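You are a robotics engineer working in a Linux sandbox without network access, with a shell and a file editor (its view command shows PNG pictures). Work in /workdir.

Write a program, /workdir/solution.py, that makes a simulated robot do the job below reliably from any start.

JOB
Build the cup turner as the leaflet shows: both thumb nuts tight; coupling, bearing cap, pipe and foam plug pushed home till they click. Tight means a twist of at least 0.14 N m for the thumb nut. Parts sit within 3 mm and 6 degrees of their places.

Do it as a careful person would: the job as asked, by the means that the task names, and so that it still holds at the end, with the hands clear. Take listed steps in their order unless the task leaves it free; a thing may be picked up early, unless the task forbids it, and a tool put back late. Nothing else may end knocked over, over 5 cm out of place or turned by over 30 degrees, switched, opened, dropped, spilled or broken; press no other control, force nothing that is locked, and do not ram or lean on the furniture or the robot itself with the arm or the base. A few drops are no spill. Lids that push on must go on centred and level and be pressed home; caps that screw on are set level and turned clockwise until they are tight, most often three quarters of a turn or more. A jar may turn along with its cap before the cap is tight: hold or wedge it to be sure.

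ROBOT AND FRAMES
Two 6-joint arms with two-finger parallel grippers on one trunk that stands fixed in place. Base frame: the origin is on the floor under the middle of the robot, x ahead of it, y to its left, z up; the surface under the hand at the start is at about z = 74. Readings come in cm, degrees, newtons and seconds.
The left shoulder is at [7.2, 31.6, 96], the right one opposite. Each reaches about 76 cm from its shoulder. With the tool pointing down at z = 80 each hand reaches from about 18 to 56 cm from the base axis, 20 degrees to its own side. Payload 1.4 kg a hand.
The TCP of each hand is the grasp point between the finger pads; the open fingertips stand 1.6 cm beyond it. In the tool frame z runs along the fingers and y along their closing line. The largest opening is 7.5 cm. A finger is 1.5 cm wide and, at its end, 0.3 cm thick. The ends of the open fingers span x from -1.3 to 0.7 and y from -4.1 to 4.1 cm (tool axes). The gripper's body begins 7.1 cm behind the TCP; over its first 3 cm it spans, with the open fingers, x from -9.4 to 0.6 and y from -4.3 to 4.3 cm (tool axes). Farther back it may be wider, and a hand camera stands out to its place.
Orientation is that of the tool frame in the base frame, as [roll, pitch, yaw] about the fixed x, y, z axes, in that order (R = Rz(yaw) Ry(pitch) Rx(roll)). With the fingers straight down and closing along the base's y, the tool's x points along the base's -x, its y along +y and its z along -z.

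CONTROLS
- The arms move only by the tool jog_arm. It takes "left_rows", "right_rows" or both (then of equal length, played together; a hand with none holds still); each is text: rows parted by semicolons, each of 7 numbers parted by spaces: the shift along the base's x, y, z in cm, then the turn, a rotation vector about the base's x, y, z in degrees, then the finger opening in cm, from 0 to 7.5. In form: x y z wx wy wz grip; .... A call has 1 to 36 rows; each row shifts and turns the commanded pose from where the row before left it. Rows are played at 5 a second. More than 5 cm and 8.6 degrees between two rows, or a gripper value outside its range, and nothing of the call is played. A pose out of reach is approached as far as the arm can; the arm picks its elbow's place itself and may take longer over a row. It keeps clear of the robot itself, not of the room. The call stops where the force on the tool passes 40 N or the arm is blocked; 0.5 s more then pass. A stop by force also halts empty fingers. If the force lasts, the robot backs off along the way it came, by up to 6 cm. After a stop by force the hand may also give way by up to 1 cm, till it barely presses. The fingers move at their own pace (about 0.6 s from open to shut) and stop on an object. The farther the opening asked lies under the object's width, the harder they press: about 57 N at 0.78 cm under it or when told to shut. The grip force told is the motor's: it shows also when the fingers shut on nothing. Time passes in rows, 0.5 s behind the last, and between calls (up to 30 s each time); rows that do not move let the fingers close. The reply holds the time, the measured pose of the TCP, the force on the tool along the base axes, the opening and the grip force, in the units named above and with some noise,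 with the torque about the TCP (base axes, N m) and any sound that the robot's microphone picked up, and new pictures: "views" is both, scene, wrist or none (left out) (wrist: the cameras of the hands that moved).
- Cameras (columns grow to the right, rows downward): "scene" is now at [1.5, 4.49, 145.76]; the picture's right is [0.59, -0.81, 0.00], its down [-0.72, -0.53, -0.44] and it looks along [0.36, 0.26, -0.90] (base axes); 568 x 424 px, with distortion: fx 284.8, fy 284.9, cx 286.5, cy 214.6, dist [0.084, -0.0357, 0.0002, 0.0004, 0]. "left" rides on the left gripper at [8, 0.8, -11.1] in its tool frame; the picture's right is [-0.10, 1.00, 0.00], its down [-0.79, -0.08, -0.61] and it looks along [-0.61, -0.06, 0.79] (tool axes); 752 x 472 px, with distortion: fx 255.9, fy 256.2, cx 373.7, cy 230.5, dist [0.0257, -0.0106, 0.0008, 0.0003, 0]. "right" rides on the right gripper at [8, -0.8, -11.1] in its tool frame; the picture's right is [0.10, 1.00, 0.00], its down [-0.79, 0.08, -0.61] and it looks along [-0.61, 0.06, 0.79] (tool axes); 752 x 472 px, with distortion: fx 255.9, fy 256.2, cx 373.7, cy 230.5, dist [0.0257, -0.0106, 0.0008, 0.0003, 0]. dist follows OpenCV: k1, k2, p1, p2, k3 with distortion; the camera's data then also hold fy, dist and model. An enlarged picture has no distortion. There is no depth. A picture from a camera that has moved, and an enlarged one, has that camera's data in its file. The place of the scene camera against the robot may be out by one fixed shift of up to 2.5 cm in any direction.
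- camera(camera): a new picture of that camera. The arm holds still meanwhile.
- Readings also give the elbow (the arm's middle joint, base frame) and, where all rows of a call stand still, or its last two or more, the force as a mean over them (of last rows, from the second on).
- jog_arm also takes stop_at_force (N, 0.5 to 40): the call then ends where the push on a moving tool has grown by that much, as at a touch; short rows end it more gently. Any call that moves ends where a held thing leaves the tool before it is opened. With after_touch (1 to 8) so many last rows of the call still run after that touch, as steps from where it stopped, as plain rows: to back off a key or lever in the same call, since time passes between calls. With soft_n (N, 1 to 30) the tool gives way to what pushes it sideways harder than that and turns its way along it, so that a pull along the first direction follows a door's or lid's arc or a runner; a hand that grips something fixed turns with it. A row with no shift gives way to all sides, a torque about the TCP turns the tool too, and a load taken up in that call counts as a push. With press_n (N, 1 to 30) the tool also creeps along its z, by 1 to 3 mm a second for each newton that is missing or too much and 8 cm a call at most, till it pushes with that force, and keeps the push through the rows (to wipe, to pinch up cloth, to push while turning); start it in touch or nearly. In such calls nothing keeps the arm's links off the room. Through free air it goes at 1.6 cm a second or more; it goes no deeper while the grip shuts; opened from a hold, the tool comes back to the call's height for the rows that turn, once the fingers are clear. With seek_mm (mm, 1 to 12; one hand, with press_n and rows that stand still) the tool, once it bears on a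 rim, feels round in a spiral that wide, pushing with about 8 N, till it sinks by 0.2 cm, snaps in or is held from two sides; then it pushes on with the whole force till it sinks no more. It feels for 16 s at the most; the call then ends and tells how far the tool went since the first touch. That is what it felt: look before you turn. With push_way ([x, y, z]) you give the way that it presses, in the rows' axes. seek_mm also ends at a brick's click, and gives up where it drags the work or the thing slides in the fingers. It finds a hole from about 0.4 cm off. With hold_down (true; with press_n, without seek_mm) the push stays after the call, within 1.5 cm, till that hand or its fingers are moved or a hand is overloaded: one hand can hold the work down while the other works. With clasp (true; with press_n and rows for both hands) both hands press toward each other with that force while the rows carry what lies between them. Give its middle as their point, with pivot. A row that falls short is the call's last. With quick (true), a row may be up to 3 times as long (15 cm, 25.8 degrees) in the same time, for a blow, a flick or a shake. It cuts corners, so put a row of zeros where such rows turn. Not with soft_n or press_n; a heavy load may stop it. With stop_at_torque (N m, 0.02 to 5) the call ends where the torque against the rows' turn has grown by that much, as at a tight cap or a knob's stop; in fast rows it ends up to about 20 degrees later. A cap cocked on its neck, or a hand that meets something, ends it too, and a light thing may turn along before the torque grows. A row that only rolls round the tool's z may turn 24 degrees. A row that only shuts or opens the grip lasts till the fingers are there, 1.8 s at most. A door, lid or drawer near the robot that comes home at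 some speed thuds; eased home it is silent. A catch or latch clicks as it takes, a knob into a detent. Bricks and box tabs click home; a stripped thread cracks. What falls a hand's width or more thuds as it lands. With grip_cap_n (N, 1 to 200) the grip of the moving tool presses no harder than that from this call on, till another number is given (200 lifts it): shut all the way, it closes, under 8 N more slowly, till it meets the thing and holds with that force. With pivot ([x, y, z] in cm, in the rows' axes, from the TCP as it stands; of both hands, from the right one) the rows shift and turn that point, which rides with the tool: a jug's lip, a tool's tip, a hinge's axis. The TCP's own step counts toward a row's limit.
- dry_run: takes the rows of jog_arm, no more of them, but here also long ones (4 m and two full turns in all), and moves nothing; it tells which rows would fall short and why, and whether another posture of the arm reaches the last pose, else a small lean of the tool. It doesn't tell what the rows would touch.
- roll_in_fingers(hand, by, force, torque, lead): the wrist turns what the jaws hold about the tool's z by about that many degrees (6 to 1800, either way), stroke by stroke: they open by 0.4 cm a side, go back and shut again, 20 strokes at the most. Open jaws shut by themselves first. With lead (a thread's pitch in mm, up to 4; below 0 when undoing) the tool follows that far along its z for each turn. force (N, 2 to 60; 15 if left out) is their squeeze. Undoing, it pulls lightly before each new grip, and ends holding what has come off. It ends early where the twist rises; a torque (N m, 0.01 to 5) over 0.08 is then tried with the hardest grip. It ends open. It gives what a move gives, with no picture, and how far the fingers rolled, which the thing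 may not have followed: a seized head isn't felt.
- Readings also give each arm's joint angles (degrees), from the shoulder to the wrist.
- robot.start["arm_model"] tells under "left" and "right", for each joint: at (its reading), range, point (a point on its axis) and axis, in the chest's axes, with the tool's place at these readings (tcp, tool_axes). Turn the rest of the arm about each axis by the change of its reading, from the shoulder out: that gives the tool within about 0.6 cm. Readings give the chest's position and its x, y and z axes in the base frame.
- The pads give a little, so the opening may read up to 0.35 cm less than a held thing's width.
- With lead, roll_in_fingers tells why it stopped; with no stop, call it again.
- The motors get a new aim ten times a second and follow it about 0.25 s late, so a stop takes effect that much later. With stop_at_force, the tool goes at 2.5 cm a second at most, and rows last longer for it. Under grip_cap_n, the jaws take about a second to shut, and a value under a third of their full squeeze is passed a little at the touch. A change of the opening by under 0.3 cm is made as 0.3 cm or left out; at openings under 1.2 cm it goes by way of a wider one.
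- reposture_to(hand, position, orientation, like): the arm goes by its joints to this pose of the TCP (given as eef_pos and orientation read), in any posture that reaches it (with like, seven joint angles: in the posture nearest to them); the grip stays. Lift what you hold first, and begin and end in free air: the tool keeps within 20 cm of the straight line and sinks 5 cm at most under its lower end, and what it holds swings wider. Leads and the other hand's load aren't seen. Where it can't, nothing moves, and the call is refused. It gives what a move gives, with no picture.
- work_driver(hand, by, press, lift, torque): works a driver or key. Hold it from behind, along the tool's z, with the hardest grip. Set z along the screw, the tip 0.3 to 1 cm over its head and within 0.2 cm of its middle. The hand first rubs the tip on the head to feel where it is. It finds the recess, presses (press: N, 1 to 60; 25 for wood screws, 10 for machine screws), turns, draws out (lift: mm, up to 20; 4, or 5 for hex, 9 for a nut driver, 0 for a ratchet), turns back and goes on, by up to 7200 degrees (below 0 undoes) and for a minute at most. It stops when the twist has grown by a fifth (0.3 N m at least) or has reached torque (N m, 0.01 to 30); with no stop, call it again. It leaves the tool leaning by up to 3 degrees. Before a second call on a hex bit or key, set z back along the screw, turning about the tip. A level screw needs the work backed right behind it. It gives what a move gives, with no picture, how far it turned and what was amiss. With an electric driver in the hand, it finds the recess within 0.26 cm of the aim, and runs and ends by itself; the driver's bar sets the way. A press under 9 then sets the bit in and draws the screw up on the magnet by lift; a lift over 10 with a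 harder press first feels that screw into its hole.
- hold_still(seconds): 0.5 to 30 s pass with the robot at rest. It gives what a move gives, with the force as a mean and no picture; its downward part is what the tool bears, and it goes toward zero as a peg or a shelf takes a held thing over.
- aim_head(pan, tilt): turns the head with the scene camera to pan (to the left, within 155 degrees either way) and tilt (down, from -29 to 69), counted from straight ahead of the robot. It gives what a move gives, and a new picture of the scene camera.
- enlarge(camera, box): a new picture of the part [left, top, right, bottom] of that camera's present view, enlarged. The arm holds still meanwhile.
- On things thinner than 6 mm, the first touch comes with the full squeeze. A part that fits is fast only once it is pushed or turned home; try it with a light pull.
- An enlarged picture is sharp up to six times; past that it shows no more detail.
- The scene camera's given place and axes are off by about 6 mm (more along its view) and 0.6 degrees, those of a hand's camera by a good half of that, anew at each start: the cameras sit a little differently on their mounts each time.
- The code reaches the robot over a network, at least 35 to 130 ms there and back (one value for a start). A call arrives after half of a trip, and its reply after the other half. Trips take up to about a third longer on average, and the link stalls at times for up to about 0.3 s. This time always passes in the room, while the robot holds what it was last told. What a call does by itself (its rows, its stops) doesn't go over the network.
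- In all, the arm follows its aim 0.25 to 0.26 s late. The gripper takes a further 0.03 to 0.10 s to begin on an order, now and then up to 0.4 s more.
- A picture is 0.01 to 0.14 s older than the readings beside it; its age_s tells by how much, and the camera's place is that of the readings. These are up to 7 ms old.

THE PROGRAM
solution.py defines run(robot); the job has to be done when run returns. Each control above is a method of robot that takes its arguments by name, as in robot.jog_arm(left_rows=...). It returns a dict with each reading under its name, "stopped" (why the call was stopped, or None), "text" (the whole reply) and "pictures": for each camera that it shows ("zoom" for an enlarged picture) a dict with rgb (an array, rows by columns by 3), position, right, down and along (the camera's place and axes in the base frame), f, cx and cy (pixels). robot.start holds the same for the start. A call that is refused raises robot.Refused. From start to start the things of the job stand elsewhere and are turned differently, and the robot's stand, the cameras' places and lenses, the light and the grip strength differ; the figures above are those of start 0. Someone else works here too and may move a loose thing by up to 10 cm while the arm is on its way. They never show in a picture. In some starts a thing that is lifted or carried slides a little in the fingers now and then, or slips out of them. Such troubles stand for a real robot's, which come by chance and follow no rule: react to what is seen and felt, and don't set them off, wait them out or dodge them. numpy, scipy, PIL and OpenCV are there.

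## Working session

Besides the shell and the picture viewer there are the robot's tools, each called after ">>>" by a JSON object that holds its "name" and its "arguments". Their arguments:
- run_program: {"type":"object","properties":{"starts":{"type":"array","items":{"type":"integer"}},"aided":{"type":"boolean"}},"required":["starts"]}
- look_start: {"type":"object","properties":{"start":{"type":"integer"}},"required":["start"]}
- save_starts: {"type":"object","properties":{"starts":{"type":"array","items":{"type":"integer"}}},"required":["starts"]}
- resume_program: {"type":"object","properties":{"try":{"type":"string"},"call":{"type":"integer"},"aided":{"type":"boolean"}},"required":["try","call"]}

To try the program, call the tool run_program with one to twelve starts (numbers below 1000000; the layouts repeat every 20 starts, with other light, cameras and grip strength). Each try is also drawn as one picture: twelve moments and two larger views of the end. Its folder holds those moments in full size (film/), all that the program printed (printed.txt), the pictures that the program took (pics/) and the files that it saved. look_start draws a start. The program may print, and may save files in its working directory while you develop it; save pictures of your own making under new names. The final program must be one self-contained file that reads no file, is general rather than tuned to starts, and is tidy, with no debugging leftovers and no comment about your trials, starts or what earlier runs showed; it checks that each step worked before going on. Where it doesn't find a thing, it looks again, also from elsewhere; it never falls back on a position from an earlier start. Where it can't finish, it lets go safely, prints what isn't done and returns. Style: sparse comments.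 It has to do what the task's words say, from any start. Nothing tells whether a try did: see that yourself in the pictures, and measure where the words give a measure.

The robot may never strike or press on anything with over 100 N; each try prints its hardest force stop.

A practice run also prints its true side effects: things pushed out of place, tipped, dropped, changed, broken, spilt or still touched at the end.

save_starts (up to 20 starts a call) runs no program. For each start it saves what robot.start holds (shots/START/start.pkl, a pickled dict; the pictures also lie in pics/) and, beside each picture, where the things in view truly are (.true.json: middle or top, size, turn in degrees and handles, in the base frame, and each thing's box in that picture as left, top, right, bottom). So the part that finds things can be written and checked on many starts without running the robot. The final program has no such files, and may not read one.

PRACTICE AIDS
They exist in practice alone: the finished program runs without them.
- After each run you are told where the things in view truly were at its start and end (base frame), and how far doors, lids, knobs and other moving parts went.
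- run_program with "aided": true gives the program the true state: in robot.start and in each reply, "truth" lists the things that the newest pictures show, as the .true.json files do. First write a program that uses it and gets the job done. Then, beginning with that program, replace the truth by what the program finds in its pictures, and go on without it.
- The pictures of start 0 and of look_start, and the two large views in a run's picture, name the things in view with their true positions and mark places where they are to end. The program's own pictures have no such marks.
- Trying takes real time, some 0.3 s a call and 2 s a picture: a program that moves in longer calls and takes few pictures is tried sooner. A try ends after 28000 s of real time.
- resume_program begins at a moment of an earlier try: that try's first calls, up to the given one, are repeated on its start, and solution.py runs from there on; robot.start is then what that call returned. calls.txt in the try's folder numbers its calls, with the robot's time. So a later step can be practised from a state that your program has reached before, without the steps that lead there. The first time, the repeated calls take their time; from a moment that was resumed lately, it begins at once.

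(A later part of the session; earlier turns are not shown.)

```bash
cd /workdir; cut -c1-170 runs/041_start16/log.txt | grep -v '^ *pic' | head -150
```

```text
[1 0s]   pic1 scene x1.0 0.0s 
[2 0s]     base [40.  7.] ((124.04 1.21) (53.13 0.96))
[5 15s] outlook 0 scene (leaflet B1 B2 PU MU motor pipe foam coup bush)
[6 15s]   pic2 scene x1.0 0.0s base:0.57/107(0.03)
[7 15s]     leaflet [56. 16.] ((91.72 1.10))
[8 15s]     first board [39.5 44.5] ((76.45 1.16) (41.63 0.87))
[9 15s]     second board [ 39.5 -17. ] ((98.85 1.10) (36.32 0.75))
[10 15s]     pipe upright holder [44.98 44.29] ((73.90 1.01) (73.82 1.01))
[11 15s]     motor upright holder [44.97 51.34] ((84.85 0.99) (83.17 0.98))
[12 15s]     motor holder [44.98 37.02] ((40.54 0.87) (-20.26 0.42))
[13 15s]     pipe holder [ 46.71 -19.2 ] ((61.93 0.72) (56.47 1.01))
[14 15s]     foam plug holder [ 38.07 -13.42] ((60.24 1.21) (18.41 0.92))
[15 15s]     coupling holder [ 38.88 -21.54] ((16.08 0.81) (11.21 0.72))
[16 15s]     bush holder [ 39.58 -28.5 ] ((35.31 0.87) (33.07 0.86))
[18 18s]   pic3 scene x1.0 0.2s base:0.58/107(0.02) leaflet:0.76/102(0.09) B1:0.69/58(0.02) B2:0.70/90(0.02) PU:0.53/35(0.01) MU:0.48/42(0.01) motor:0.34/26(0.02) pipe:0.
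[19 18s]     drip tray [ 28.5  -11.25] ((114.53 1.19) (72.61 1.30))
[20 18s]     bearing cap [36.5 53.5] ((36.14 1.09) (35.99 1.10) (10.03 0.78))
[21 18s]     clamp bar [32. 48.] ((-8.07 0.27) (-15.08 0.21) (-15.48 0.23))
[22 18s]     clamp bar [26.5 49.5] ((1.30 0.40) (0.21 0.39) (-3.67 0.33))
[23 18s]     first nut [28.   27.25] ((22.26 1.13) (2.50 0.80))
[24 18s]     second nut [31.75 47.75] ((14.95 0.94) (2.51 0.73) (-1.14 0.66))
[26 29s]   pic4 left x1.0 2.0s L:0.62/163 base:0.72/270(1.80) leaflet:0.65/105(2.35) B1:0.70/110(1.83) PU:0.57/59(1.89) MU:0.63/73(1.90) motor:0.50/38(1.82) cap:0.56/28(1
[27 29s]     clamp bar [27.25 50.25] ((81.19 1.20) (33.60 1.09) (31.83 0.89))
[27 29s] CHECKPOINT surveyed
[27 29s] base [42.04 10.18] -93.70 1.65 None
[27 29s] CHECKPOINT motor upright
[27 29s] ways motor upright target (30 0) ((1.09 left False))
[29 37s]   pic5 left x1.0 1.0s L:0.67/133 base:0.64/83(0.59) leaflet:0.83/43(0.70) B1:0.61/198(0.57) motor:0.58/79(0.56) PU:0.65/140(0.57) MU:0.59/140(0.59) cap:0.83/18(0
[31 40s]   pic6 left x1.4 0.4s leaflet:0.81/23(0.08) B1:0.40/169(0.10) PU:0.65/213(0.11) MU:0.60/265(0.13) motor:0.54/104(0.10) L:0.58/174
[37 52s] gripped motor upright 1.80 1.76 [-0.15 -0.06  0.02  0.05  0.25  0.01]
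[38 54s] ways motor upright target (1 0) ((0.76 left False))
[40 60s]       again False (B2)
[40 60s]   pic7 left x1.0 3.1s leaflet:0.81/87(0.88) L:0.54/79 base:0.73/374(0.89) B1:0.80/204(0.93) B2:0.82/123(1.35) PU:0.62/130(0.94) motor:0.55/126(0.79) pipe:0.52/47
[40 60s]   pic8 left x1.0 0.2s base:0.73/375(0.01) leaflet:0.80/88(0.04) B1:0.80/205(0.00) B2:0.83/123(0.01) PU:0.63/127(0.01) MU:0.57/195(0.01) motor:0.54/126(0.00) pipe
[40 60s] hold [-0.13  0.01 -0.02 -0.2  -0.45  0.28] 0.00
[42 64s]   pic9 left x1.0 0.4s base:0.73/377(0.08) leaflet:0.81/86(0.07) B1:0.82/200(0.12) B2:0.84/117(0.12) PU:0.64/92(0.11) MU:0.58/196(0.01) motor:0.58/140(0.09) pipe:
[43 64s]   pic10 scene x6.0 0.2s base:0.63/284(0.03) leaflet:0.41/29(0.11) B1:0.44/118(0.03) MU:0.58/137(0.03) motor:0.58/146(0.04) n1:0.73/31(0.02)
[47 75s] try 0 [0. 0. 0.] 1.82
[48 77s] fed 1.55 [0.8 0.7 2.9] [0.15 0.26 1.55]
[49 79s] try 1 [-0.04  0.04 -0.  ] 1.60
[50 81s] fed 1.43 [-1.   0.4  2.3] [0.02 0.08 1.43]
[51 83s] try 2 [ 0.01 -0.08  0.  ] 1.74
[52 85s] fed 1.01 [ 1.7 -0.2 -0.3] [ 0.13 -0.01  1.01]
[53 88s] fed 0.03 [-1.3  1.   1.7] [ 0.05 -0.07  0.03]
[57 92s]   pic11 left x1.0 1.1s base:0.69/379(0.31) leaflet:0.81/84(0.31) B1:0.83/173(0.29) B2:0.85/135(0.51) PU:0.63/128(0.30) motor:0.56/119(0.25) pipe:0.63/55(0.50) L:
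[57 92s] motor upright sits [ 0.01  0.    0.01  0.01 -0.22  0.  ]
[57 92s] CHECKPOINT pipe upright
[57 92s] ways pipe upright target (35 0) ((1.07 left False))
[59 97s]   pic12 left x1.0 0.4s base:0.58/107(0.22) leaflet:0.80/112(0.29) B1:0.86/284(0.19) PU:0.58/149(0.20) MU:0.77/101(0.18) motor:0.52/85(0.18) L:0.69/131
[61 98s]   pic13 left x1.5 0.4s base:0.74/58(0.07) leaflet:0.87/71(0.07) B1:0.86/304(0.03) PU:0.60/256(0.04) motor:0.52/145(0.02) L:0.61/196
[64 104s] gripped pipe upright 1.20 1.17 [-0.08  0.02 -0.05 -0.    0.17  0.27]
[65 106s] ways pipe upright target (1 0) ((0.78 left False))
[67 112s]   pic14 left x1.0 1.0s base:0.70/351(0.64) leaflet:0.82/83(0.67) B1:0.85/126(0.70) B2:0.84/236(0.96) MU:0.60/267(0.57) motor:0.53/70(0.61) pipe:0.65/98(0.85) fo
[67 112s]   pic15 left x1.0 0.2s base:0.72/352(0.01) leaflet:0.83/83(0.01) B1:0.85/126(0.00) B2:0.85/236(0.02) PU:0.57/165(0.01) MU:0.60/267(0.01) motor:0.54/68(0.00) pip
[67 112s] hold [-0.1  -0.03 -0.    0.46 -0.02 -0.11] 0.00
[69 114s]   pic16 left x1.0 0.4s base:0.66/399(0.09) leaflet:0.83/75(0.07) B1:0.82/141(0.12) B2:0.85/238(0.15) PU:0.61/165(0.00) MU:0.61/295(0.08) motor:0.71/20(0.09) pip
[70 114s]   pic17 scene x6.0 0.1s base:0.62/443(0.02) leaflet:0.57/16(0.03) PU:0.56/111(0.01) MU:0.65/180(0.01)
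[74 126s] try 0 [0. 0. 0.] 1.76
[75 128s] fed 1.44 [-1.2  0.6  1.2] [0.04 0.3  1.44]
[76 130s] try 1 [-0.04  0.04 -0.  ] 1.71
[77 132s] fed 1.44 [-0.1  0.2  2.3] [0.04 0.33 1.44]
[78 134s] try 2 [ 0.01 -0.08  0.  ] 1.65
[79 136s] fed 1.11 [0.4 0.2 0. ] [-0.06  0.07  1.11]
[80 138s] try 3 [0.06 0.08 0.  ] 1.62
[81 141s] fed 1.13 [-2.5  0.1 -0.4] [-0.08  0.11  1.13]
[82 143s] try 4 [-0.11 -0.02 -0.  ] 1.63
[83 145s] fed 1.05 [-1.4  0.6 -0.9] [-0.01  0.04  1.05]
[84 147s] fed 0.01 [ 0.5 -0.7  1.7] [-0.11  0.08  0.01]
[88 152s]   pic18 left x1.0 1.1s base:0.66/363(0.15) leaflet:0.83/77(0.19) B1:0.84/111(0.15) B2:0.85/210(0.21) MU:0.60/229(0.14) motor:0.54/116(0.15) pipe:0.65/103(0.22) 
[88 152s] pipe upright sits [ 0.01 -0.04 -0.04 -0.1  -0.18  0.01]
[88 152s] CHECKPOINT drip tray
[90 156s]   pic19 left x1.0 0.5s base:0.59/489(0.40) leaflet:0.84/156(0.59) B2:0.75/153(0.47) pipe:0.51/31(0.38) foam:0.60/31(0.35) coup:0.54/27(0.43) bush:0.52/50(0.53) 
[91 156s] CHECKPOINT inspect
[91 156s]     inspect drip tray [ 0.37 -0.64 -0.67] ((111.97 1.14 B2 0 0) (72.93 1.25 B2 179 0))
[91 156s] ways drip tray target (46 84) ((3.72 left False) (3.70 right False))
[95 179s]   pic20 right x1.0 2.0s R:0.61/166 base:0.61/34(2.39) leaflet:0.79/95(3.21) foam:0.72/73(1.83) tray:0.63/204(1.50) B2:0.78/233(1.63) pipe:0.74/176(2.12) coup:0.
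[97 182s]   pic21 right x2.1 0.4s base:0.63/15(0.08) B2:0.86/153(0.08) foam:0.69/60(0.07) tray:0.58/488(0.05) R:0.68/216
[100 188s] gripped drip tray 5.60 5.50 [-0.08 -0.   -0.08 -0.04  0.13 -0.08]
[101 189s] ways drip tray target (0 1) ((2.14 right False))
[103 195s]   pic22 right x1.0 1.2s tray:0.63/244(0.07) R:0.66/132 base:0.76/164(0.40) leaflet:0.86/52(0.40) PU:0.74/16(0.31)
[103 195s]   pic23 right x1.0 0.1s base:0.77/163(0.01) leaflet:0.87/52(0.00) PU:0.81/16(0.01) tray:0.63/244(0.00) R:0.66/131
[103 195s] hold [-0.06  0.01 -0.01 -0.32 -0.73  0.2 ] 0.00
[105 198s]   pic24 right x3.2 0.2s base:0.63/73(0.08) tray:0.54/621(0.02) R:0.61/194
[109 209s] try 0 [0. 0. 0.] 0.58
[110 211s] fed 0.06 [-4.4 -3.1  1.7] [0.07 0.11 0.06]
[114 215s]   pic25 right x1.0 0.3s base:0.69/145(0.33) leaflet:0.84/93(0.45) PU:0.61/47(0.34) tray:0.72/198(0.30) R:0.66/156
[114 215s] drip tray sits [ 0.04  0.02  0.05  0.24 -0.14  0.18]
[114 215s] CHECKPOINT motor
[114 215s] ways motor target (11 0) ((1.65 left False))
[118 230s]   pic26 left x1.0 0.5s base:0.66/131(0.17) leaflet:0.78/71(0.18) B1:0.85/299(0.05) PU:0.77/28(0.18) MU:0.66/219(0.12) motor:0.47/82(0.08) L:0.73/133
[118 230s]       refit 1.30 0.46 84
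[118 230s]       refit 4 0.45 83
[120 234s]   pic27 left x3.1 0.4s base:0.69/22(0.03) leaflet:0.85/74(0.03) B1:0.82/183(0.03) L:0.61/187 motor:0.57/288(0.04)
[125 244s] gripped motor 2.36 2.29 [-0.02 -0.04  0.04  0.26 -0.   -0.1 ]
[126 246s] ways motor target (1 0) ((0.89 left False))
[128 249s]   pic28 left x1.0 0.6s base:0.71/205(0.10) leaflet:0.83/90(0.10) B1:0.85/211(0.06) B2:0.86/146(0.14) PU:0.65/146(0.10) MU:0.52/114(0.08) motor:0.52/83(0.04) pi
[128 249s]   pic29 left x1.0 0.3s base:0.71/205(0.00) leaflet:0.83/90(0.00) B1:0.85/211(0.00) B2:0.86/146(0.01) PU:0.65/146(0.01) MU:0.52/115(0.00) motor:0.51/83(0.01) pi
[128 249s] hold [-0.04 -0.    0.03 -0.08 -1.06  0.3 ] 0.00
[130 252s]   pic30 left x1.0 0.5s base:0.73/234(0.02) leaflet:0.80/94(0.03) B1:0.85/211(0.05) B2:0.85/140(0.09) PU:0.69/153(0.02) MU:0.60/116(0.01) motor:0.56/83(0.01) pi
[131 252s]       again False (motor)
[131 252s]   pic31 scene x6.1 0.7s base:0.62/63(0.01) leaflet:0.65/40(0.03) B1:0.55/123(0.02) PU:0.53/154(0.02) MU:0.51/145(0.02) motor:0.44/141(0.16)
[134 261s] try 0 [0. 0. 0.] 3.68
[135 263s] fed 2.80 [-0.4  0.6 -0.7] [ 0.08 -0.09  2.8 ]
[136 268s] fed -0.20 [-1.1  0.   2. ] [-0.08 -0.14 -0.2 ]
[140 272s]   pic32 left x1.0 0.6s base:0.74/232(0.08) leaflet:0.83/84(0.08) B1:0.84/209(0.03) B2:0.84/144(0.13) PU:0.67/140(0.07) MU:0.61/131(0.06) motor:0.54/55(0.09) pi
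[140 272s] motor sits [-0.02 -0.03 -0.04 -0.31  0.12  0.84]
[140 272s] CHECKPOINT clamp bar
[142 276s]   pic33 left x1.0 0.3s leaflet:0.86/59(0.40) B1:0.68/191(0.24) cap:0.55/13(0.22) n2:0.56/25(0.19) L:0.58/160
[143 276s] CHECKPOINT inspect
[143 276s]     inspect clamp bar [ 0.12  0.67 -0.73] ((68.28 1.07 B1 0 0))
[143 276s] ways clamp bar target (24 0) ((4.39 left False))
[145 283s]   pic34 left x1.0 0.2s B1:0.80/94(0.15) cap:0.70/85(0.15) bar:0.64/86(0.12) n2:0.60/69(0.14) L:0.60/132
[147 285s]   pic35 left x2.2 0.2s B1:0.83/102(0.05) cap:0.62/14(0.05) bar:0.69/206(0.08) L:0.53/212 n2:0.56/56(0.05)
[151 292s] gripped clamp bar 1.80 1.70 [-0.02 -0.01  0.02  0.16  0.15 -0.11]
[152 294s] ways clamp bar target (1 0) ((2.34 left False))
[154 300s]   pic36 left x1.0 0.7s base:0.66/190(0.16) leaflet:0.81/90(0.17) B1:0.85/169(0.07) B2:0.86/128(0.26) PU:0.67/127(0.16) MU:0.56/43(0.13) motor:0.66/42(0.10) pip
[154 300s]   pic37 left x1.0 0.3s base:0.66/190(0.00) leaflet:0.81/90(0.00) B1:0.85/169(0.00) B2:0.86/128(0.00) PU:0.67/127(0.00) MU:0.56/42(0.01) motor:0.66/42(0.01) pip
[154 300s] hold [ 0.04 -0.01 -0.05  0.4  -0.01 -0.24] 0.00
[156 303s]   pic38 left x1.0 0.5s base:0.67/199(0.10) leaflet:0.82/90(0.09) B1:0.86/172(0.08) B2:0.87/128(0.13) PU:0.67/137(0.09) MU:0.61/45(0.08) motor:0.48/33(0.06) pip
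[157 303s]   pic39 scene x6.0 0.1s base:0.66/57(0.02) leaflet:0.68/68(0.02) B1:0.58/139(0.01) PU:0.54/144(0.02) MU:0.53/120(0.03) motor:0.41/84(0.05) bar:0.59/91(0.06)
[161 314s] try 0 [0. 0. 0.] 2.43
[162 316s] fed 2.07 [ 3.3 -1.   2.2] [0.05 0.17 2.07]
[163 318s] try 1 [-0.04  0.04 -0.  ] 2.26
[164 321s] fed 1.60 [-1.3  0.2  0.1] [-0.09  0.02  1.6 ]
[165 324s] fed -0.07 [ 4.4 -0.9  4.5] [-0.03  0.04 -0.07]
[169 328s]   pic40 left x1.0 0.7s base:0.67/191(0.10) leaflet:0.80/94(0.12) B1:0.84/169(0.16) B2:0.87/129(0.09) PU:0.68/126(0.10) MU:0.60/59(0.12) motor:0.60/41(0.11) pip
[169 328s] clamp bar sits [ 0.03 -0.02  0.02  0.31  0.06 -0.15]
[169 328s] CHECKPOINT first nut
[171 334s]   pic41 left x1.0 0.4s base:0.56/124(0.14) leaflet:0.73/28(0.15) B1:0.81/110(0.06) B2:0.86/21(0.22) PU:0.58/114(0.14) tray:0.61/140(0.16) cap:0.54/32(0.03) n2:
[172 334s] CHECKPOINT inspect
[172 334s]     inspect first nut [ 0.64  0.23 -0.73] ((66.02 1.13 table 1 1) (23.26 0.88 table 88 1) (8.42 0.78 table 179 0) (-3.83 0.71 table 48 41))
[172 334s] ways first nut target (30 8) ((3.70 left False) (8.26 right False))
[174 343s]   pic42 left x1.0 1.4s base:0.60/313(0.19) leaflet:0.86/138(0.24) B1:0.66/84(0.15) MU:0.64/155(0.16) motor:0.59/90(0.15) n1:0.03/43(0.09) n2:0.60/17(0.12) L:0.
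[174 343s]       refit 1.30 0.13 39
[174 343s]       refit 4 0.18 37
[174 343s] TROUBLE the first nut is not where it was
[176 350s] outlook 0 left (n1)
[177 350s]   pic43 left x1.0 0.4s base:0.70/169(0.25) leaflet:0.80/49(0.30) B1:0.81/53(0.24) B2:0.85/68(0.35) PU:0.56/82(0.24) MU:0.66/20(0.23) pipe:0.52/50(0.34) foam:0.
[178 350s]     first nut [24.   27.75] ((5.10 0.67) (-0.48 0.55) (-0.65 0.59))
[179 350s]     first nut [ 45.  -14.5] ((-15.91 0.45) (-18.77 0.43) (-24.70 0.39))
[180 350s]     first nut [37.   23.75] ((-3.93 0.41) (-5.59 0.38) (-8.65 0.35))
[181 350s]     first nut [39.   23.75] ((8.29 0.55) (-8.19 0.35))
[183 365s] outlook 1 scene (n1)
[184 365s]   pic44 scene x1.0 0.2s base:0.64/67(0.03) leaflet:0.58/104(0.04) B1:0.65/78(0.04) B2:0.71/88(0.04) PU:0.40/32(0.03) MU:0.48/21(0.03) motor:0.35/13(0.03) pipe:
[185 365s]     first nut [23.   28.25] ((22.71 1.13) (3.26 0.81))
[188 376s]   pic45 right x1.0 0.5s base:0.67/166(0.16) B1:0.86/117(0.30) cap:0.70/17(0.34) n2:0.54/13(0.32) R:0.53/166 MU:0.66/112(0.19) motor:0.68/44(0.15) bar:0.69/63(0
[189 376s] CHECKPOINT inspect
[189 376s]     inspect first nut [-0.14  0.78 -0.62] ((70.34 1.18 table 0 0) (14.83 0.83 table 105 15) (13.35 0.81 table 179 0) (11.69 0.82 table 74 15))
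[189 376s] ways first nut target (28 2) ((3.85 left False) (10.50 right False))
[193 397s]   pic46 left x1.0 0.3s base:0.62/116(0.26) leaflet:0.85/27(0.29) B1:0.74/101(0.19) PU:0.66/53(0.24) MU:0.67/102(0.22) motor:0.55/54(0.18) bar:0.59/21(0.16) n1:
```

```bash
cd /workdir; cut -c1-140 runs/041_start16/log.txt | tail -n +175 | grep -v ' pic[0-9]' | grep -v 'stroke\|turn ' | head -120
```

```text
[244 526s] back [-0.06 -0.24 -0.02 -0.25 -0.14  0.  ]
[248 539s] back [ 0.05 -0.24 -0.07 -0.25 -0.14  0.  ]
[252 552s] back [ 0.01 -0.2  -0.09 -0.15 -0.12  0.  ]
[256 564s] back [-0.1  -0.28 -0.2   0.    0.11  0.  ]
[257 564s]       again False (bar)
[261 580s] back [-0.11  0.88 -0.5   2.31  0.47  0.  ]
[262 583s] TROUBLE the fingers missed the first nut
[274 608s]     jog_arm stopped in row 13 (left hand): the torque grew by the amount asked; the commanded pose is now the measured one
[276 610s] tighten -59.45 -57.94 [-0.1   0.06  0.14]
[277 610s] tighten -64.45 -62.34 [-0.07  0.04  0.15]
[278 611s] tighten -69.45 -67.15 [-0.06  0.17  0.2 ]
[279 612s] tighten -74.45 -72.24 [-0.1   0.06  0.26]
[280 613s] tighten -79.45 -76.64 [-0.03 -0.01  0.35]
[283 616s] first nut sits [-0.03  0.    0.08  0.42 -0.77 -0.05]
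[283 616s] CHECKPOINT second nut
[286 622s] CHECKPOINT inspect
[286 622s]     inspect second nut [ 0.64 -0.23 -0.73] ((56.83 0.95 B1 1 1) (19.49 0.68 B1 88 3) (4.69 0.65 B1 178 1))
[286 622s] ways second nut target (24 0) ((3.52 left False))
[288 628s]       refit 1.30 0.48 45
[288 628s]       refit 4 0.50 45
[293 637s] gripped second nut 2.20 2.07 [-0.02 -0.04 -0.01  0.03  0.23 -0.14]
[294 639s] ways second nut target (1 0) ((1.49 left False))
[296 643s] hold [-0.05 -0.02  0.02 -0.04  1.38 -0.02] 0.00
[298 645s]       again False (bar n1)
[300 654s] try 0 [0. 0. 0.] 1.21
[301 656s] fed 0.44 [-3.1  1.5  0.4] [-0.1  -0.08  0.44]
[305 668s] back [ 0.14 -0.    0.08 -0.22 -0.41  0.  ]
[309 680s] back [ 0.11 -0.01  0.04 -0.16 -0.28  0.  ]
[313 692s] back [ 0.06 -0.02 -0.02 -0.09 -0.08  0.  ]
[318 706s] back [-0.13 -0.05 -0.01 -0.14 -0.02  0.  ]
[322 718s] back [-0.   -0.06 -0.11 -0.04 -0.    0.  ]
[326 730s] back [ 0.15 -0.1   0.09 -0.15 -0.52  0.  ]
[330 744s] back [ 0.04 -0.13  0.   -0.21 -0.14  0.  ]
[334 756s] back [ 0.03 -0.04  0.03 -0.08 -0.31  0.  ]
[339 770s] back [ 0.05 -0.09 -0.06 -0.03 -0.27  0.  ]
[341 777s]     jog_arm stopped in row 12 (left hand): the torque grew by the amount asked; the commanded pose is now the measured one
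[343 779s] tighten -55.54 -54.24 [-0.09 -0.1   0.11]
[344 780s] tighten -60.54 -59.03 [-0.08  0.03  0.21]
[345 781s] tighten -65.54 -63.63 [0.02 0.2  0.24]
[346 781s] tighten -70.54 -68.83 [0.02 0.13 0.13]
[347 782s] tighten -75.54 -73.52 [-0.01  0.02  0.22]
[348 783s] tighten -80.54 -78.52 [0.01 0.   0.24]
[349 784s] tighten -85.54 -83.02 [-0.07  0.05  0.2 ]
[350 784s] tighten -90.54 -88.23 [-0.02  0.04  0.26]
[351 785s] tighten -95.54 -93.33 [-0.01  0.15  0.25]
[352 786s] tighten -100.54 -97.93 [0.01 0.08 0.3 ]
[355 788s] second nut sits [-0.01 -0.02 -0.01  0.11 -0.4  -0.  ]
[355 788s] CHECKPOINT coupling
[355 788s] ways coupling target (0 36) ((9.43 right False))
[361 807s]       refit 1.30 0.47 272
[361 807s]       refit 4 0.47 271
[365 818s] gripped coupling 2.70 2.59 [-0.04  0.1   0.02  0.15 -0.05  0.05]
[366 819s] ways coupling target (0 1) ((6.80 right False))
[368 827s] hold [ 0.01 -0.01 -0.08  0.2  -0.09  0.34] 0.00
[374 840s] try 0 [0. 0. 0.] 1.50
[375 842s] fed 0.38 [-0.3 -2.2 -3.2] [ 0.38 -0.1   0.34]
[375 842s] touch 4.37 [ 0.14 -0.86 -0.5 ] [ 0.1  -0.49  0.87]
[377 848s]       again False (MU motor bar n1 n2)
[379 853s] press 5 -0.08 [-0.02  0.    0.05] [ 0.3 -3.7 -0.8] ([ 1.   2.9 -1.6] [-0.07  0.07 -0.12 -0.11  0.4   0.48])
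[380 855s] press 7 0.12 [-0.02  0.01  0.08] [-2.8 -8.6 -1.7] ([1.  5.2 0. ] [-0.02  0.04 -0.15  0.06  0.22  0.53])
[381 856s] press 9 0.38 [-0.06  0.01  0.11] [-0.2 -8.3  0.3] ([ 1.2  6.2 -1.2] [-0.02 -0.02 -0.08 -0.01  0.4   0.37])
[382 858s] press 11 0.56 [-0.06  0.02  0.17] [ 0.2 -8.9  0.8] ([ 0.7  8.1 -0.5] [-0.01 -0.03 -0.23  0.03  0.57  0.41])
[383 860s]     jog_arm stopped in row 5 (right hand): the arm was blocked; the commanded pose is now the measured one
[383 860s] press 13 -0.12 [ 0.02 -0.   -0.04] [ 1.  -0.1 -0.6] ([-0.2  0.1 -0.2] [ 0.2   0.17 -0.33  0.57 -0.05  0.72])
[384 862s]     jog_arm heard: snap | stopped in row 7 (right hand): the arm was blocked; the commanded pose is now the measured one
[384 862s] press 13 0.28 [-0.01 -0.01 -0.11] [ 0.4  1.2 -0.8] ([ 0.1 -0.2  0.1] [-0.02  0.11 -0.37  0.39  0.24  0.04])
[389 868s]       refit 1.30 0.60 83
[389 868s] coupling sits [-0.02 -0.25 -0.08  4.23 -0.16  1.07]
[389 868s] CHECKPOINT bush
[389 868s] ways bush target (0 64) ((2.48 right False))
[400 896s] gripped bush 1.82 1.76 [-0.01 -0.09 -0.02 -0.06 -0.09 -0.21]
[401 898s] ways bush target (0 1) ((1.84 right False))
[403 904s]       refit 1.30 0.49 73
[403 904s]       refit 4 0.55 53
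[403 904s] hold [-0.03  0.01  0.01 -0.24  0.05 -0.05] 0.00
[409 920s] try 0 [0. 0. 0.] 2.62
[410 922s] fed 1.46 [-3.  -4.1 -0.2] [0.05 0.01 1.46]
[411 926s] fed 0.08 [0.5 1.  2.9] [-0.01 -0.02  0.08]
[415 930s] bush sits [ 0.01  0.01 -0.02  0.24 -0.01  0.4 ]
[415 930s] CHECKPOINT bearing cap
[419 945s]       again False (bar)
[420 945s] CHECKPOINT inspect
[420 945s]     inspect bearing cap [ 0.68  0.   -0.73] ((56.98 1.12 B1 90 0) (53.63 1.09 B1 90 0) (49.61 1.07 B1 9 9) (46.27 1.04 B1 170 9))
[423 954s] CHECKPOINT inspect
[423 954s]     inspect bearing cap [-0.34  0.59 -0.73] ((110.18 1.12 B1 88 1) (105.77 1.12 B1 90 0) (62.99 0.83 B1 7 7) (57.02 0.81 B1 172 7
[426 960s] CHECKPOINT holes
[426 960s]     holes -0.90 45 0.26
[427 960s] CHECKPOINT holes
[427 960s]     holes -0.90 47 0.14
[427 960s] ways bearing cap target (40 0) ((17.72 left True))
[431 968s]       again False (B1)
[435 977s] gripped bearing cap 1.40 1.33 [-0.    0.1  -0.12  0.13 -0.08 -0.03]
[436 978s] ways bearing cap target (1 0) ((14.28 left True))
[438 984s] hold [-0.12  0.   -0.02  0.43 -0.39 -0.15] 0.00
[447 1004s] gripped bearing cap 1.20 1.07 [ 0.04  0.07 -0.02 -0.22 -0.21  0.2 ]
[450 1012s] ways bearing cap target (0 1) ((3.51 right False))
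[452 1019s] hold [-0.02 -0.02  0.02 -0.04  0.7   0.26] 0.00
[458 1033s] try 0 [0. 0. 0.] 1.48
[459 1036s] fed 0.94 [2.5 4.5 4.7] [-0.04 -0.06  0.94]
[460 1037s] try 1 [-0.04  0.04 -0.  ] 1.11
[461 1039s] fed 0.95 [0.1 1.9 4.6] [-0.1  -0.08  0.95]
[462 1041s] try 2 [ 0.01 -0.08  0.  ] 1.05
[463 1043s] fed 0.91 [-0.9 -1.7  3.9] [-0.08 -0.16  0.91]
[464 1045s] try 3 [0.06 0.08 0.  ] 1.31
[465 1047s] fed 0.89 [-3.8 -6.8  0.7] [-0.04 -0.04  0.89]
[466 1049s] press 5 -0.22 [-0.09  0.1   0.  ] [1.  2.  3.8] None
[467 1050s] press 7 -0.13 [-0.2   0.16  0.  ] [ 0.6 -1.3  6.6] None
[468 1052s] press 9 -0.10 [-0.2   0.07  0.  ] [ 0.3 -0.3  6.7] None
[469 1053s] press 11 -0.04 [-0.18  0.1   0.  ] [ 1.5  2.7 11.3] None
[470 1055s] press 13 0.04 [-0.27  0.17  0.  ] [ 2.6  2.8 12.2] None
[471 1056s] press 15 0.10 [-0.32  0.16  0.  ] [ 0.3  0.8 14.3] None
[472 1058s] press 17 0.18 [-0.29 -0.02  0.  ] [-2.4 -3.4 13. ] None
[473 1060s] press 19 0.21 [-0.26 -0.03  0.  ] [-0.5 -0.2 17.5] None
[474 1061s] press 21 0.45 [-0.37 -0.11  0.  ] [-0.3  1.7 19.8] None
[475 1063s] press 23 0.54 [-0.4  -0.    0.01] [-0.7  0.1 22. ] None
[476 1064s] press 25 0.61 [-0.41  0.16  0.01] [-1.5 -2.1 23.3] None
[477 1066s] press 25 1.10 [-0.47  0.06  0.01] [-1.9 -2.2 25. ] None
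[478 1068s] press 27 1.24 [-0.45  0.18  0.01] [-3.1 -4.1 25. ] None
[479 1069s]     jog_arm stopped in row 3 (right hand): the arm was blocked; the commanded pose is now the measured one
[479 1069s] press 29 -0.20 [ 0.25  0.66 -0.  ] [0.5 0.5 1.5] None
```

```bash
cd /workdir; cat src/j_hand.py
```

```text
# ---------------------------------------------------------------- taking and placing

# gates: how far short of its seat a part's tip meets something. proud: how far short it stays under a light push.
# force: the most that a push fit is given.
Seat = namedtuple('Seat', 'host at way gates tip scatter proud force', defaults=[0, 0])
SEATS = {
    'motor upright': Seat('base', (-11.5, 0, 2.1), -Z, [1.5], (0, 0, -1.5), (0.1, 0.1, 0)),
    'pipe upright': Seat('base', (-0.5, 0, 2.1), -Z, [1.5], (0, 0, -1.5), (0.1, 0.1, 0)),
    'drip tray': Seat('base', (8.49, 0, 2.6), -Z, [0.4], (0, 0, -0.9), (0.12, 0.12, 0)),
    'motor': Seat('motor upright', (0.02, 0, 7.5), -Z, [3.4], (0, 0, 0), (0.12, 0.05, 0)),
    'clamp bar': Seat('motor upright', (0, 0, 10.5), -Z, [2.15], (0, 0, -0.6), (0.1, 0.1, 0)),
    'first nut': Seat('motor upright', (0, 3.7, 11.75), -Z, [0.96], (0, 0, -0.65), (0.1, 0.1, 0), 0.62),
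    'second nut': Seat('motor upright', (0, -3.7, 11.75), -Z, [0.96], (0, 0, -0.65), (0.1, 0.1, 0), 0.62),
    'coupling': Seat('motor', (3.35, 0, 0), -X, [1.25], (-1.8, 0, 0), (0, 0.15, 0.15), 0.95, 25),
    'bush': Seat('pipe upright', (0, 0, 7.5), -Z, [2.35], (0, 0, 0), (0.1, 0.02, 0)),
    'bearing cap': Seat('pipe upright', (0, 0, 9.7), -Z, [1.0], (0, 0, -0.7), (0.1, 0.1, 0), 0.7, 28),
    'pipe': Seat('coupling', (10, 0, 0), -X, [8.55, 1.8], (-10, 0, 0), (0, 0.2, 0.2), 1.5, 23),
    'foam plug': Seat('pipe', (8.8, 0, 0), -X, [3.4], (-2.2, 0, 0), (0, 0.2, 0.2), 1.0, 22),
}
MARGINS = 1.1, 0.5  # between an open finger and the part
Way = namedtuple('Way', 'cost arm pick meeting place opening', defaults=[None] * 5)


class Planner(Finder):
    def __init__(self, robot):
        super().__init__(robot)
        self.whim = 0
        for shape in {thing.shape for thing in self.things.values()}:
            own, kept = Solids(shape.blocks), []
            for grip in shape.grips:
                hand = self.left.hand_balls(grip.width + 0.8)
                hand[hand[:, 2] < -3, 3] += 0.1
                if own.clearance(moved(grip.T, hand)) > 0.15:
                    kept.append(grip)
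            shape.grips = kept

    def seat(self, thing):
        """The pose that a part is to have, and the direction in which it goes there."""
        seat = SEATS[thing.name]
        host = self.things[seat.host].T
        if thing.name == 'pipe':
            host = pose(host[:3, 3], between(host[:3, 0], self.things['bush'].T[:3, 3] - host[:3, 3]) @ host[:3, :3])
        return host @ pose(seat.at), host[:3, :3] @ seat.way

    def way_out(self, thing):
        """The shift that frees a part from where it is."""
        return -self.seat(thing)[1] * (SEATS[thing.name].gates[0] + 2) if thing.fitted else 4 * Z

    def picks(self, arm, thing, shift=(0, 0, 0)):
        """The grips with which an arm holds a part, or can pick it up where it is or that far off."""
        if isinstance(thing.parent, Arm):
            return [Grip(inv(thing.local), arm.width)] * (thing is arm.held)
        twins, room = thing.shape.twins, self.room(arm, (thing, self.other(arm)))
        station = Station(arm, thing.shape.grips, shifted(thing.T, shift) @ twins, self.way_out(thing), room, MARGINS)
        return [grip._replace(T=twins[t] @ grip.T, cost=grip.cost + self.whim * self.belief.random.random())
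                for t, grip in station.offers()]

    @contextlib.contextmanager
    def foreseen(self, thing):
        """Pictures the parts that come before this one as fitted."""
        parts = [self.things[name] for name in itertools.takewhile(thing.name.__ne__, SEATS)]
        saved = [(part.parent, part.local, part.known) for part in parts]
        for part in parts:
            part.parent, part.local, part.known = self.things[SEATS[part.name].host], pose(SEATS[part.name].at), True
        try:
            yield
        finally:
            for part, state in zip(parts, saved):
                part.parent, part.local, part.known = state

    def handy(self, thing, shift=(0, 0, 0)):
        """Whether a part, where it is or that far off, can be picked up when its turn comes."""
        with self.foreseen(thing):
            return any(len(self.picks(arm, thing, shift)) > 1 for arm in self.arms)

    def target(self, arm, thing, grips):
        (T, way), seat, room = self.seat(thing), SEATS[thing.name], self.room(arm, (thing, self.other(arm)))
        push = 16 * way if seat.force else None
        return Station(arm, grips, T @ thing.shape.twins, -way * (seat.gates[0] + 2), room, (0.45,), push)

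    def free_spots(self, thing):
        """Points on the table or a board with room for the thing."""
        size, found = thing.shape.mesh.radius + 1.5, []
        rails = [b for board in self.boards() if board.kit for name, at in board.kit[0].items()
                 for b in carried(self.things[name].shape.blocks, board.T @ board.kit[1] @ pose(at))]
        for support in [self.table] + self.boards():
            spots = np.insert(PLAN[::8, ::8].reshape(-1, 2), 2, self.top_of(support) + 0.5, 1)
            free = Solids(self.clutter((thing, support)) + rails).distances(spots).min(0) > size + 1
            if support is self.table:
                free &= spots[:, 0] > self.front() + size + 2
            else:
                free &= (np.abs(apply(inv(support.T), spots)) < support.shape.mesh.corners.max(0) - size)[:, :2].all(1)
            found += list(spots[free & (spots[:, 0] > 24)] - 0.5 * Z)
        return found

    def shelf(self, thing, fitters):
        """An outlet of places where a part may be put down, each with the cost of going on from there."""
        def remoteness(spot):
            return sum(max(norm((spot - a.shoulder)[:2]) - 44, 0) for a in self.arms) + abs(spot[0] - 36) / 4

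        def outlet(arm, _, grips):
            station = Station(arm, grips, (places[:, None] @ shape.twins).reshape(-1, 4, 4), 4 * Z, rooms[arm], (0.45,))
            station.rough += np.repeat(onward, len(shape.twins))
            return station

        shape, spots = thing.shape, []
        for spot in sorted(self.free_spots(thing), key=remoteness):
            if len(spots) < 6 and all(norm(spot - other) > 5 for other in spots):
                spots.append(spot)
        yaws = about(2, np.arange(0, 180 if len(shape.twins) == 2 else 1, 30))
        places = np.reshape([shifted(yaw @ shape.stands[0], spot) for spot in spots for yaw in yaws], (-1, 4, 4))
        rooms = {arm: self.room(arm, (thing, self.other(arm))) for arm in self.arms}
        onward = np.full(len(places), 25.0)
        with self.foreseen(thing):
            for arm in fitters:
                target = self.target(arm, thing, shape.grips)
                wanted = [grip for _, grip in target.offers()]
                stations = [Station(arm, wanted, T @ shape.twins, 4 * Z, target.room, MARGINS) for T in places]
                onward = np.minimum(onward, [station.cheapest()[2].cost for station in stations])
        return outlet

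    def way(self, thing, picks, outlet, arms):
        """The cheapest way to bring a part to an outlet with one of the arms, straight or from hand to hand."""
        ways = []
        for arm in arms:
            station = outlet(arm, thing, picks[arm])
            g, t, grip = station.cheapest()
            if g is not None:
                ways.append(Way(grip.cost, arm, picks[arm][g], None, station.places[t], grip.opening))
        if all(way.cost > 18 for way in ways):
            rooms = {arm: self.room(arm, (thing, self.other(arm))) for arm in self.arms}
            for taker, giver in zip(arms, map(self.other, arms)):
                takes = [grip for _, grip in outlet(taker, thing, thing.shape.grips).offers()] if picks[giver] else []
                found = meeting(thing.shape, giver, picks[giver], taker, takes, rooms, self.table.T[2, 3])
                if found.T is not None:
                    ways.append(Way(found.cost + 3, giver, found.given, found))
        say('ways', thing.name, outlet.__name__, [len(p) for p in picks.values()], [(w.cost, w.arm.side, bool(w.meeting)) for w in ways])
        return min(ways, key=lambda way: way.cost, default=None)

    def sweep(self, thing, way, length):
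        """The arm, its first pose and its opening for pushing a part that far along the table, if there is room."""
        own, floor = Solids(carried(thing.shape.blocks, thing.T)), self.top_of(thing.parent) + 0.35
        fork = min(0.5 * np.ptp(thing.corners() @ np.cross(Z, way)), 4)
        rooms = {arm: self.room(arm, (thing, self.other(arm))) for arm in self.arms}
        shifts = np.array([k * (length + 0.7) * way + h * Z for k in np.linspace(0, 1, 5) for h in (0, 4)])
        for opening, side, lean, flip, arm in itertools.product((fork, 0), (0, -12, 12), (0, -15, 15, -30, 30, -45, 45),
                                                                HALF_TURN, self.arms):
            R = rot(heading(way) * Z) @ rot(side * X) @ rot((180 + lean) * Y)
            hand, T = arm.hand_balls(opening), pose(thing.middle(), R) @ flip @ pose(-TIP * Z)
            T[2, 3] += floor - moved(T, hand[hand[:, 2] > 0])[:, 2].min()
            while own.clearance(moved(T, hand)) < 0.6:
                T = shifted(T, -0.2 * way)
            poses = shifted(np.tile(T, (len(shifts), 1, 1)), shifts)
            if arm.ease(poses).min() > 4 and all(self.clearance(arm, rooms[arm], q, hand) > 0.25
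                                                 for q in arm.readings_for(poses)):
                return arm, T, opening

    def sweeps(self, thing):
        """Pushes that keep a part on what it lies on; first those that are sure to bring it within grip."""
        support, axis = thing.parent, thing.T[:3, 2]
        clutter, body = Solids(self.clutter((thing, support))), moved(thing.T, thing.shape.balls)
        ways = about(2, heading(support.T[:3, 0]) + 15 * self.belief.random.permutation(24))[:, :3, 0]
        least, rolls = min(clutter.clearance(body) - 0.15, 0.3), 'nut' in thing.name and abs(axis[2]) < 0.3
        for (sure, length), way in itertools.product(((1, 4), (1, 7), (1, 10), (0, 3)), ways):
            goal = thing.middle() + length * way
            if (self.under(thing, goal, 1.5 * (support is not self.table)) == [support]
                    and goal[0] > min(self.front() + 2, thing.middle()[0]) and (not rolls or abs(way @ axis) > 0.8)
                    and all(clutter.clearance(moved(pose(k * way), body)) > least for k in range(1, length + 1))
                    and (not sure or self.handy(thing, length * way))):
                found = self.sweep(thing, way, length)
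                if found:
                    yield *found, length * way


class Handler(Planner):
    def leave(self, arm):
        """Backs out of a tight place."""
        shift, arm.exit = arm.exit, None
        if shift is not None:
            self.slide(arm, shifted(arm.T, shift), 0.8)

    def take(self, arm, thing, grip):
        """Closes the fingers on a thing."""
        self.travel(arm, thing.T @ grip.T @ BACK_OFF, grip.opening)
        self.expect(thing, self.picture(arm.side))
        arm.exit = -4.5 * arm.T[:3, 2]
        self.slide(arm, thing.T @ grip.T @ pose((0, 0, -1.5)))
        point = (thing.T @ grip.T)[:3, 3]
        self.expect(thing, self.picture(arm.side, np.clip(thing.corners(), point - 6, point + 6), 2.0), 0.1)
        self.slide(arm, thing.T @ grip.T @ pose((0, 0, -0.3)), 0.5)
        if thing.name == 'base':
            self.settle(arm, thing.T @ grip.T @ pose((0, 0, -0.6)), 0.13)
            self.feed(arm, thing.T @ grip.T, -3 * Z)
        else:
            self.settle(arm, thing.T @ grip.T, 0.13)
        soft = thing.name == 'foam plug'
        self.fingers(arm, (grip.width - 1.2) * soft, grip_cap_n=200)
        if soft:
            self.jog({arm: [arm.aim] * 5})
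        say('gripped', thing.name, grip.width, arm.opening, gap(thing.T @ grip.T, arm.T))
        if not grip.width - 0.7 - soft < arm.opening < grip.width + 0.3:
            thing.doubtful = True
            raise Trouble(f'the fingers missed the {thing.name}')
        self.attach(thing, arm, (1, 0, 1, 0, 1, 0), (0.04, 0.04, 0.04, 0.7, 0.7, 0.7))
        pads = thing.local @ grip.T
        thing.local = pose(pads[:3, 3] * (1, 0, 1), between(pads[:3, 1], Y) @ pads[:3, :3]) @ inv(grip.T)
        arm.held, arm.width, arm.hold, arm.exit, thing.fitted = thing, grip.width, arm.opening, None, False
        if soft:
            squash = np.diag([1, arm.opening / grip.width, 1])
            thing.item = Item(thing.shape.mesh, thing, pose(R=grip.T[:3, :3] @ squash @ grip.T[:3, :3].T))

    def let_go(self, arm, opening):
        self.shake(arm, arm.q[None], 3)
        self.fingers(arm, opening, grip_cap_n=200)
        thing, arm.held, arm.exit = arm.held, None, -4.5 * arm.T[:3, 2]
        thing.item = Item(thing.shape.mesh, thing)

    def check_hold(self, arm, *others):
        """Looks how the part sits in the fingers, and tells whether it has stayed as it was."""
        thing, before = arm.held, arm.held.local
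        if arm.opening < arm.hold - 0.6:
            raise Trouble(f'the {thing.name} has slipped out')
        pic = self.picture(arm.side)
        self.refit(thing, pic)
        for other in others:
            self.expect(other, pic, 0.05)
        slip = gap(before, thing.local)
        say('hold', slip, arm.opening - arm.hold)
        return norm(slip[:3]) < 0.5 and norm(slip[3:]) < 8

    def feed(self, arm, T, force):
        path = arm.line(T, max(0.2, norm(gap(arm.T, T)[:3]) / 16))
        lead = arm.give(path[-1], arm.T[:3, 3], force)
        self.shake(arm, path + np.linspace(0, 1, len(path))[:, None] * lead, 4)

    def pick_up(self, arm, thing, grip):
        self.park(self.other(arm))
        shift = self.way_out(thing)
        self.take(arm, thing, grip)
        self.slide(arm, shifted(arm.T, shift), 0.7)

    def hand_over(self, giver, thing, found):
        taker = self.other(giver)
        self.park(taker)
        self.travel(giver, found.T @ found.given.T)
        if self.check_hold(giver):
            self.take(taker, thing, found.taken)
            giver.held, giver.exit = None, -4.5 * giver.T[:3, 2]
            self.fingers(giver, giver.width + 0.8)
            self.leave(giver)
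            self.park(giver)

    def put_down(self, arm, thing, T, opening):
        support = self.under(thing, T[:3, 3], 0)[0]
        local = inv(support.T) @ T

        def above(height):
            return shifted(support.T @ local, height * Z) @ inv(thing.local)

        self.travel(arm, above(4))
        self.check_hold(arm)
        arm.exit = 4 * Z
        self.slide(arm, above(0.8), 0.7)
        self.feed(arm, above(-0.25), -2 * Z)
        self.let_go(arm, opening)
        self.deposit(thing, support, support.T @ local, (0.3, 0.3, 0.04, 0.5, 0.5, 3), arm)
        self.leave(arm)
        self.expect(thing, self.picture(arm.side))

    def nudge(self, thing):
        """Pushes a part that no grip gets at to a place where one does."""
        found = not isinstance(thing.parent, Arm) and not thing.fitted and next(self.sweeps(thing), None)
        if not found:
            raise Trouble(f'no grip is found for the {thing.name}')
        arm, T, opening, shift = found
        say('nudge', thing.name, arm.side, shift, T[:3, 2], opening)
        local = inv(thing.T) @ T
        self.park(self.other(arm))
        self.travel(arm, shifted(T, 4 * Z), opening)
        self.expect(thing, self.picture(arm.side))
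        arm.exit = 4 * Z
        self.slide(arm, shifted(thing.T @ local, 0.8 * Z), 0.7)
        self.settle(arm, thing.T @ local, 0.15)
        self.slide(arm, shifted(thing.T @ local, shift + 0.7 * unit(shift)), 0.5)
        self.slide(arm, shifted(arm.T, -unit(shift)), 0.5)
        self.deposit(thing, thing.parent, shifted(thing.T, shift), (0.8, 0.8, 0.1, 1, 1, 10), arm)
        thing.doubtful = True
        self.leave(arm)

    def locate(self, thing):
        if not self.confirm(thing):
            self.search([thing], thing.middle() if thing.parent else None)
        if not thing.known:
            raise Trouble(f'the {thing.name} is not found')

    def advance(self, thing, picks, fitters, way=None):
        """Takes the next step of a way; without one, the part is laid down or pushed for a new grip."""
        way = way or any(picks.values()) and self.way(thing, picks, self.shelf(thing, fitters), self.arms)
        if not way:
            self.nudge(thing)
        elif way.arm.held is not thing:
            self.pick_up(way.arm, thing, way.pick)
        elif way.meeting:
            self.hand_over(way.arm, thing, way.meeting)
        else:
            self.put_down(way.arm, thing, way.place, way.opening)

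    def make_way(self, thing):
        """Moves a loose part aside if the work would shut it in."""
        for _ in range(8):
            if not isinstance(thing.parent, Arm) and thing.known and self.handy(thing):
                return
            if thing.known and not thing.doubtful:
                self.advance(thing, {arm: self.picks(arm, thing) for arm in self.arms}, self.arms)
            self.locate(thing)

    def fetch(self, thing, fitters):
        """Brings a part to just before its seat; tells the arm that holds it, and its place and opening there."""
        for _ in range(10):
            self.locate(thing)
            picks = {arm: self.picks(arm, thing) for arm in self.arms}
            way = self.way(thing, picks, self.target, fitters)
            if way and way.arm.held is thing and not way.meeting:
                twin = inv(self.seat(thing)[0]) @ way.place
                self.park(self.other(way.arm))
                self.travel(way.arm, self.offered(thing, twin, SEATS[thing.name].gates[0] + 2))
                if self.check_hold(way.arm, self.things['base']):
                    return way.arm, twin, way.opening
            else:
                self.advance(thing, picks, fitters, way)
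        raise Trouble(f'no grip is found for the {thing.name}')

    def short(self, thing):
        """How far the part's tip is from its seat along the way in."""
        (T, way), tip = self.seat(thing), SEATS[thing.name].tip
        return (apply(T, tip) - apply(thing.T, tip)) @ way

    def offered(self, thing, twin, short, aside=(0, 0, 0)):
        """The tool's pose with the held part that far short of its seat."""
        T, way = self.seat(thing)
        return shifted(T @ pose(aside) @ twin, -way * short) @ inv(thing.local)

    def watch_tip(self, arm, thing, all_eyes):
        tip = apply(thing.T, SEATS[thing.name].tip)
        own = self.in_view(arm.side, tip, 1)
        self.close_look(arm.side, tip, 3 if own else 30)
        if all_eyes or not own:
            for camera in (self.other(arm).side, 'scene'):
                if self.in_view(camera, tip, 2):
                    self.close_look(camera, tip, 5)

    def insert(self, arm, thing, twin):
        """Feeds the held part into its seat with a light push, trying a little to the side where it catches."""
        seat, way = SEATS[thing.name], self.seat(thing)[1]
        bite = 0.6 if seat.way[2] else 1.6

        def advance(short, aside, force):
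            self.feed(arm, self.offered(thing, twin, short, aside), force * way)
            say('fed', self.short(thing), arm.force, inv(self.seat(thing)[0])[:3, :3] @ (thing.T - self.seat(thing)[0])[:3, 3])
            return self.short(thing)

        for gate, end in zip(seat.gates, [g + 0.6 for g in seat.gates[1:]] + [seat.proud]):
            final = end == seat.proud
            arm.exit = -way * (seat.gates[0] + 2 - gate)
            for attempt in range(18):
                a = attempt * 2.4
                aside = np.array([np.cos(a), np.sin(a), np.cos(a)]) * seat.scatter * np.sqrt(attempt / 3)
                if attempt % 6 == 0:
                    self.slide(arm, self.offered(thing, twin, gate + 0.5), 0.6)
                    if attempt:
                        self.check_hold(arm)
                    self.watch_tip(arm, thing, attempt > 0)
                    self.settle(arm, self.offered(thing, twin, gate + 0.3, aside), 0.08, apply(thing.T, seat.tip))
                else:
                    self.shake(arm, arm.line(self.offered(thing, twin, gate + 0.3, aside), 0.4), 5)
                say('try', attempt, aside, self.short(thing))
                if gate - end > 1.5 * bite:
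                    if advance(gate - bite, aside, 0.5) > gate - 0.65 * bite:
                        continue
                    aside = 0 * aside
                if advance(end - 0.15, aside, 3 if final else 0.5) < end + (0.2 if final else 0.9):
                    break
            else:
                raise Trouble(f'the {thing.name} does not go in')
        arm.exit = -way * (seat.gates[0] + 2 - seat.proud)

    def release(self, arm, thing, opening, short=0.0):
        """Lets go of a part that is in its seat, or that far short of it, and looks whether it stays there."""
        self.let_go(arm, opening)
        T, way = self.seat(thing)
        self.put(thing, self.things[SEATS[thing.name].host], shifted(T, -short * way), spread(0.1, 1.5))
        thing.fitted = True
        self.leave(arm)
        self.expect(thing, self.picture(arm.side))
        miss = gap(shifted(self.seat(thing)[0], -short * way), thing.T)
        say(thing.name, 'sits', miss)
        if norm(miss[:3]) > 0.35 + short / 2 or thing.shape.apart(T, thing.T) > 9:
            raise Trouble(f'the {thing.name} does not sit right')
```

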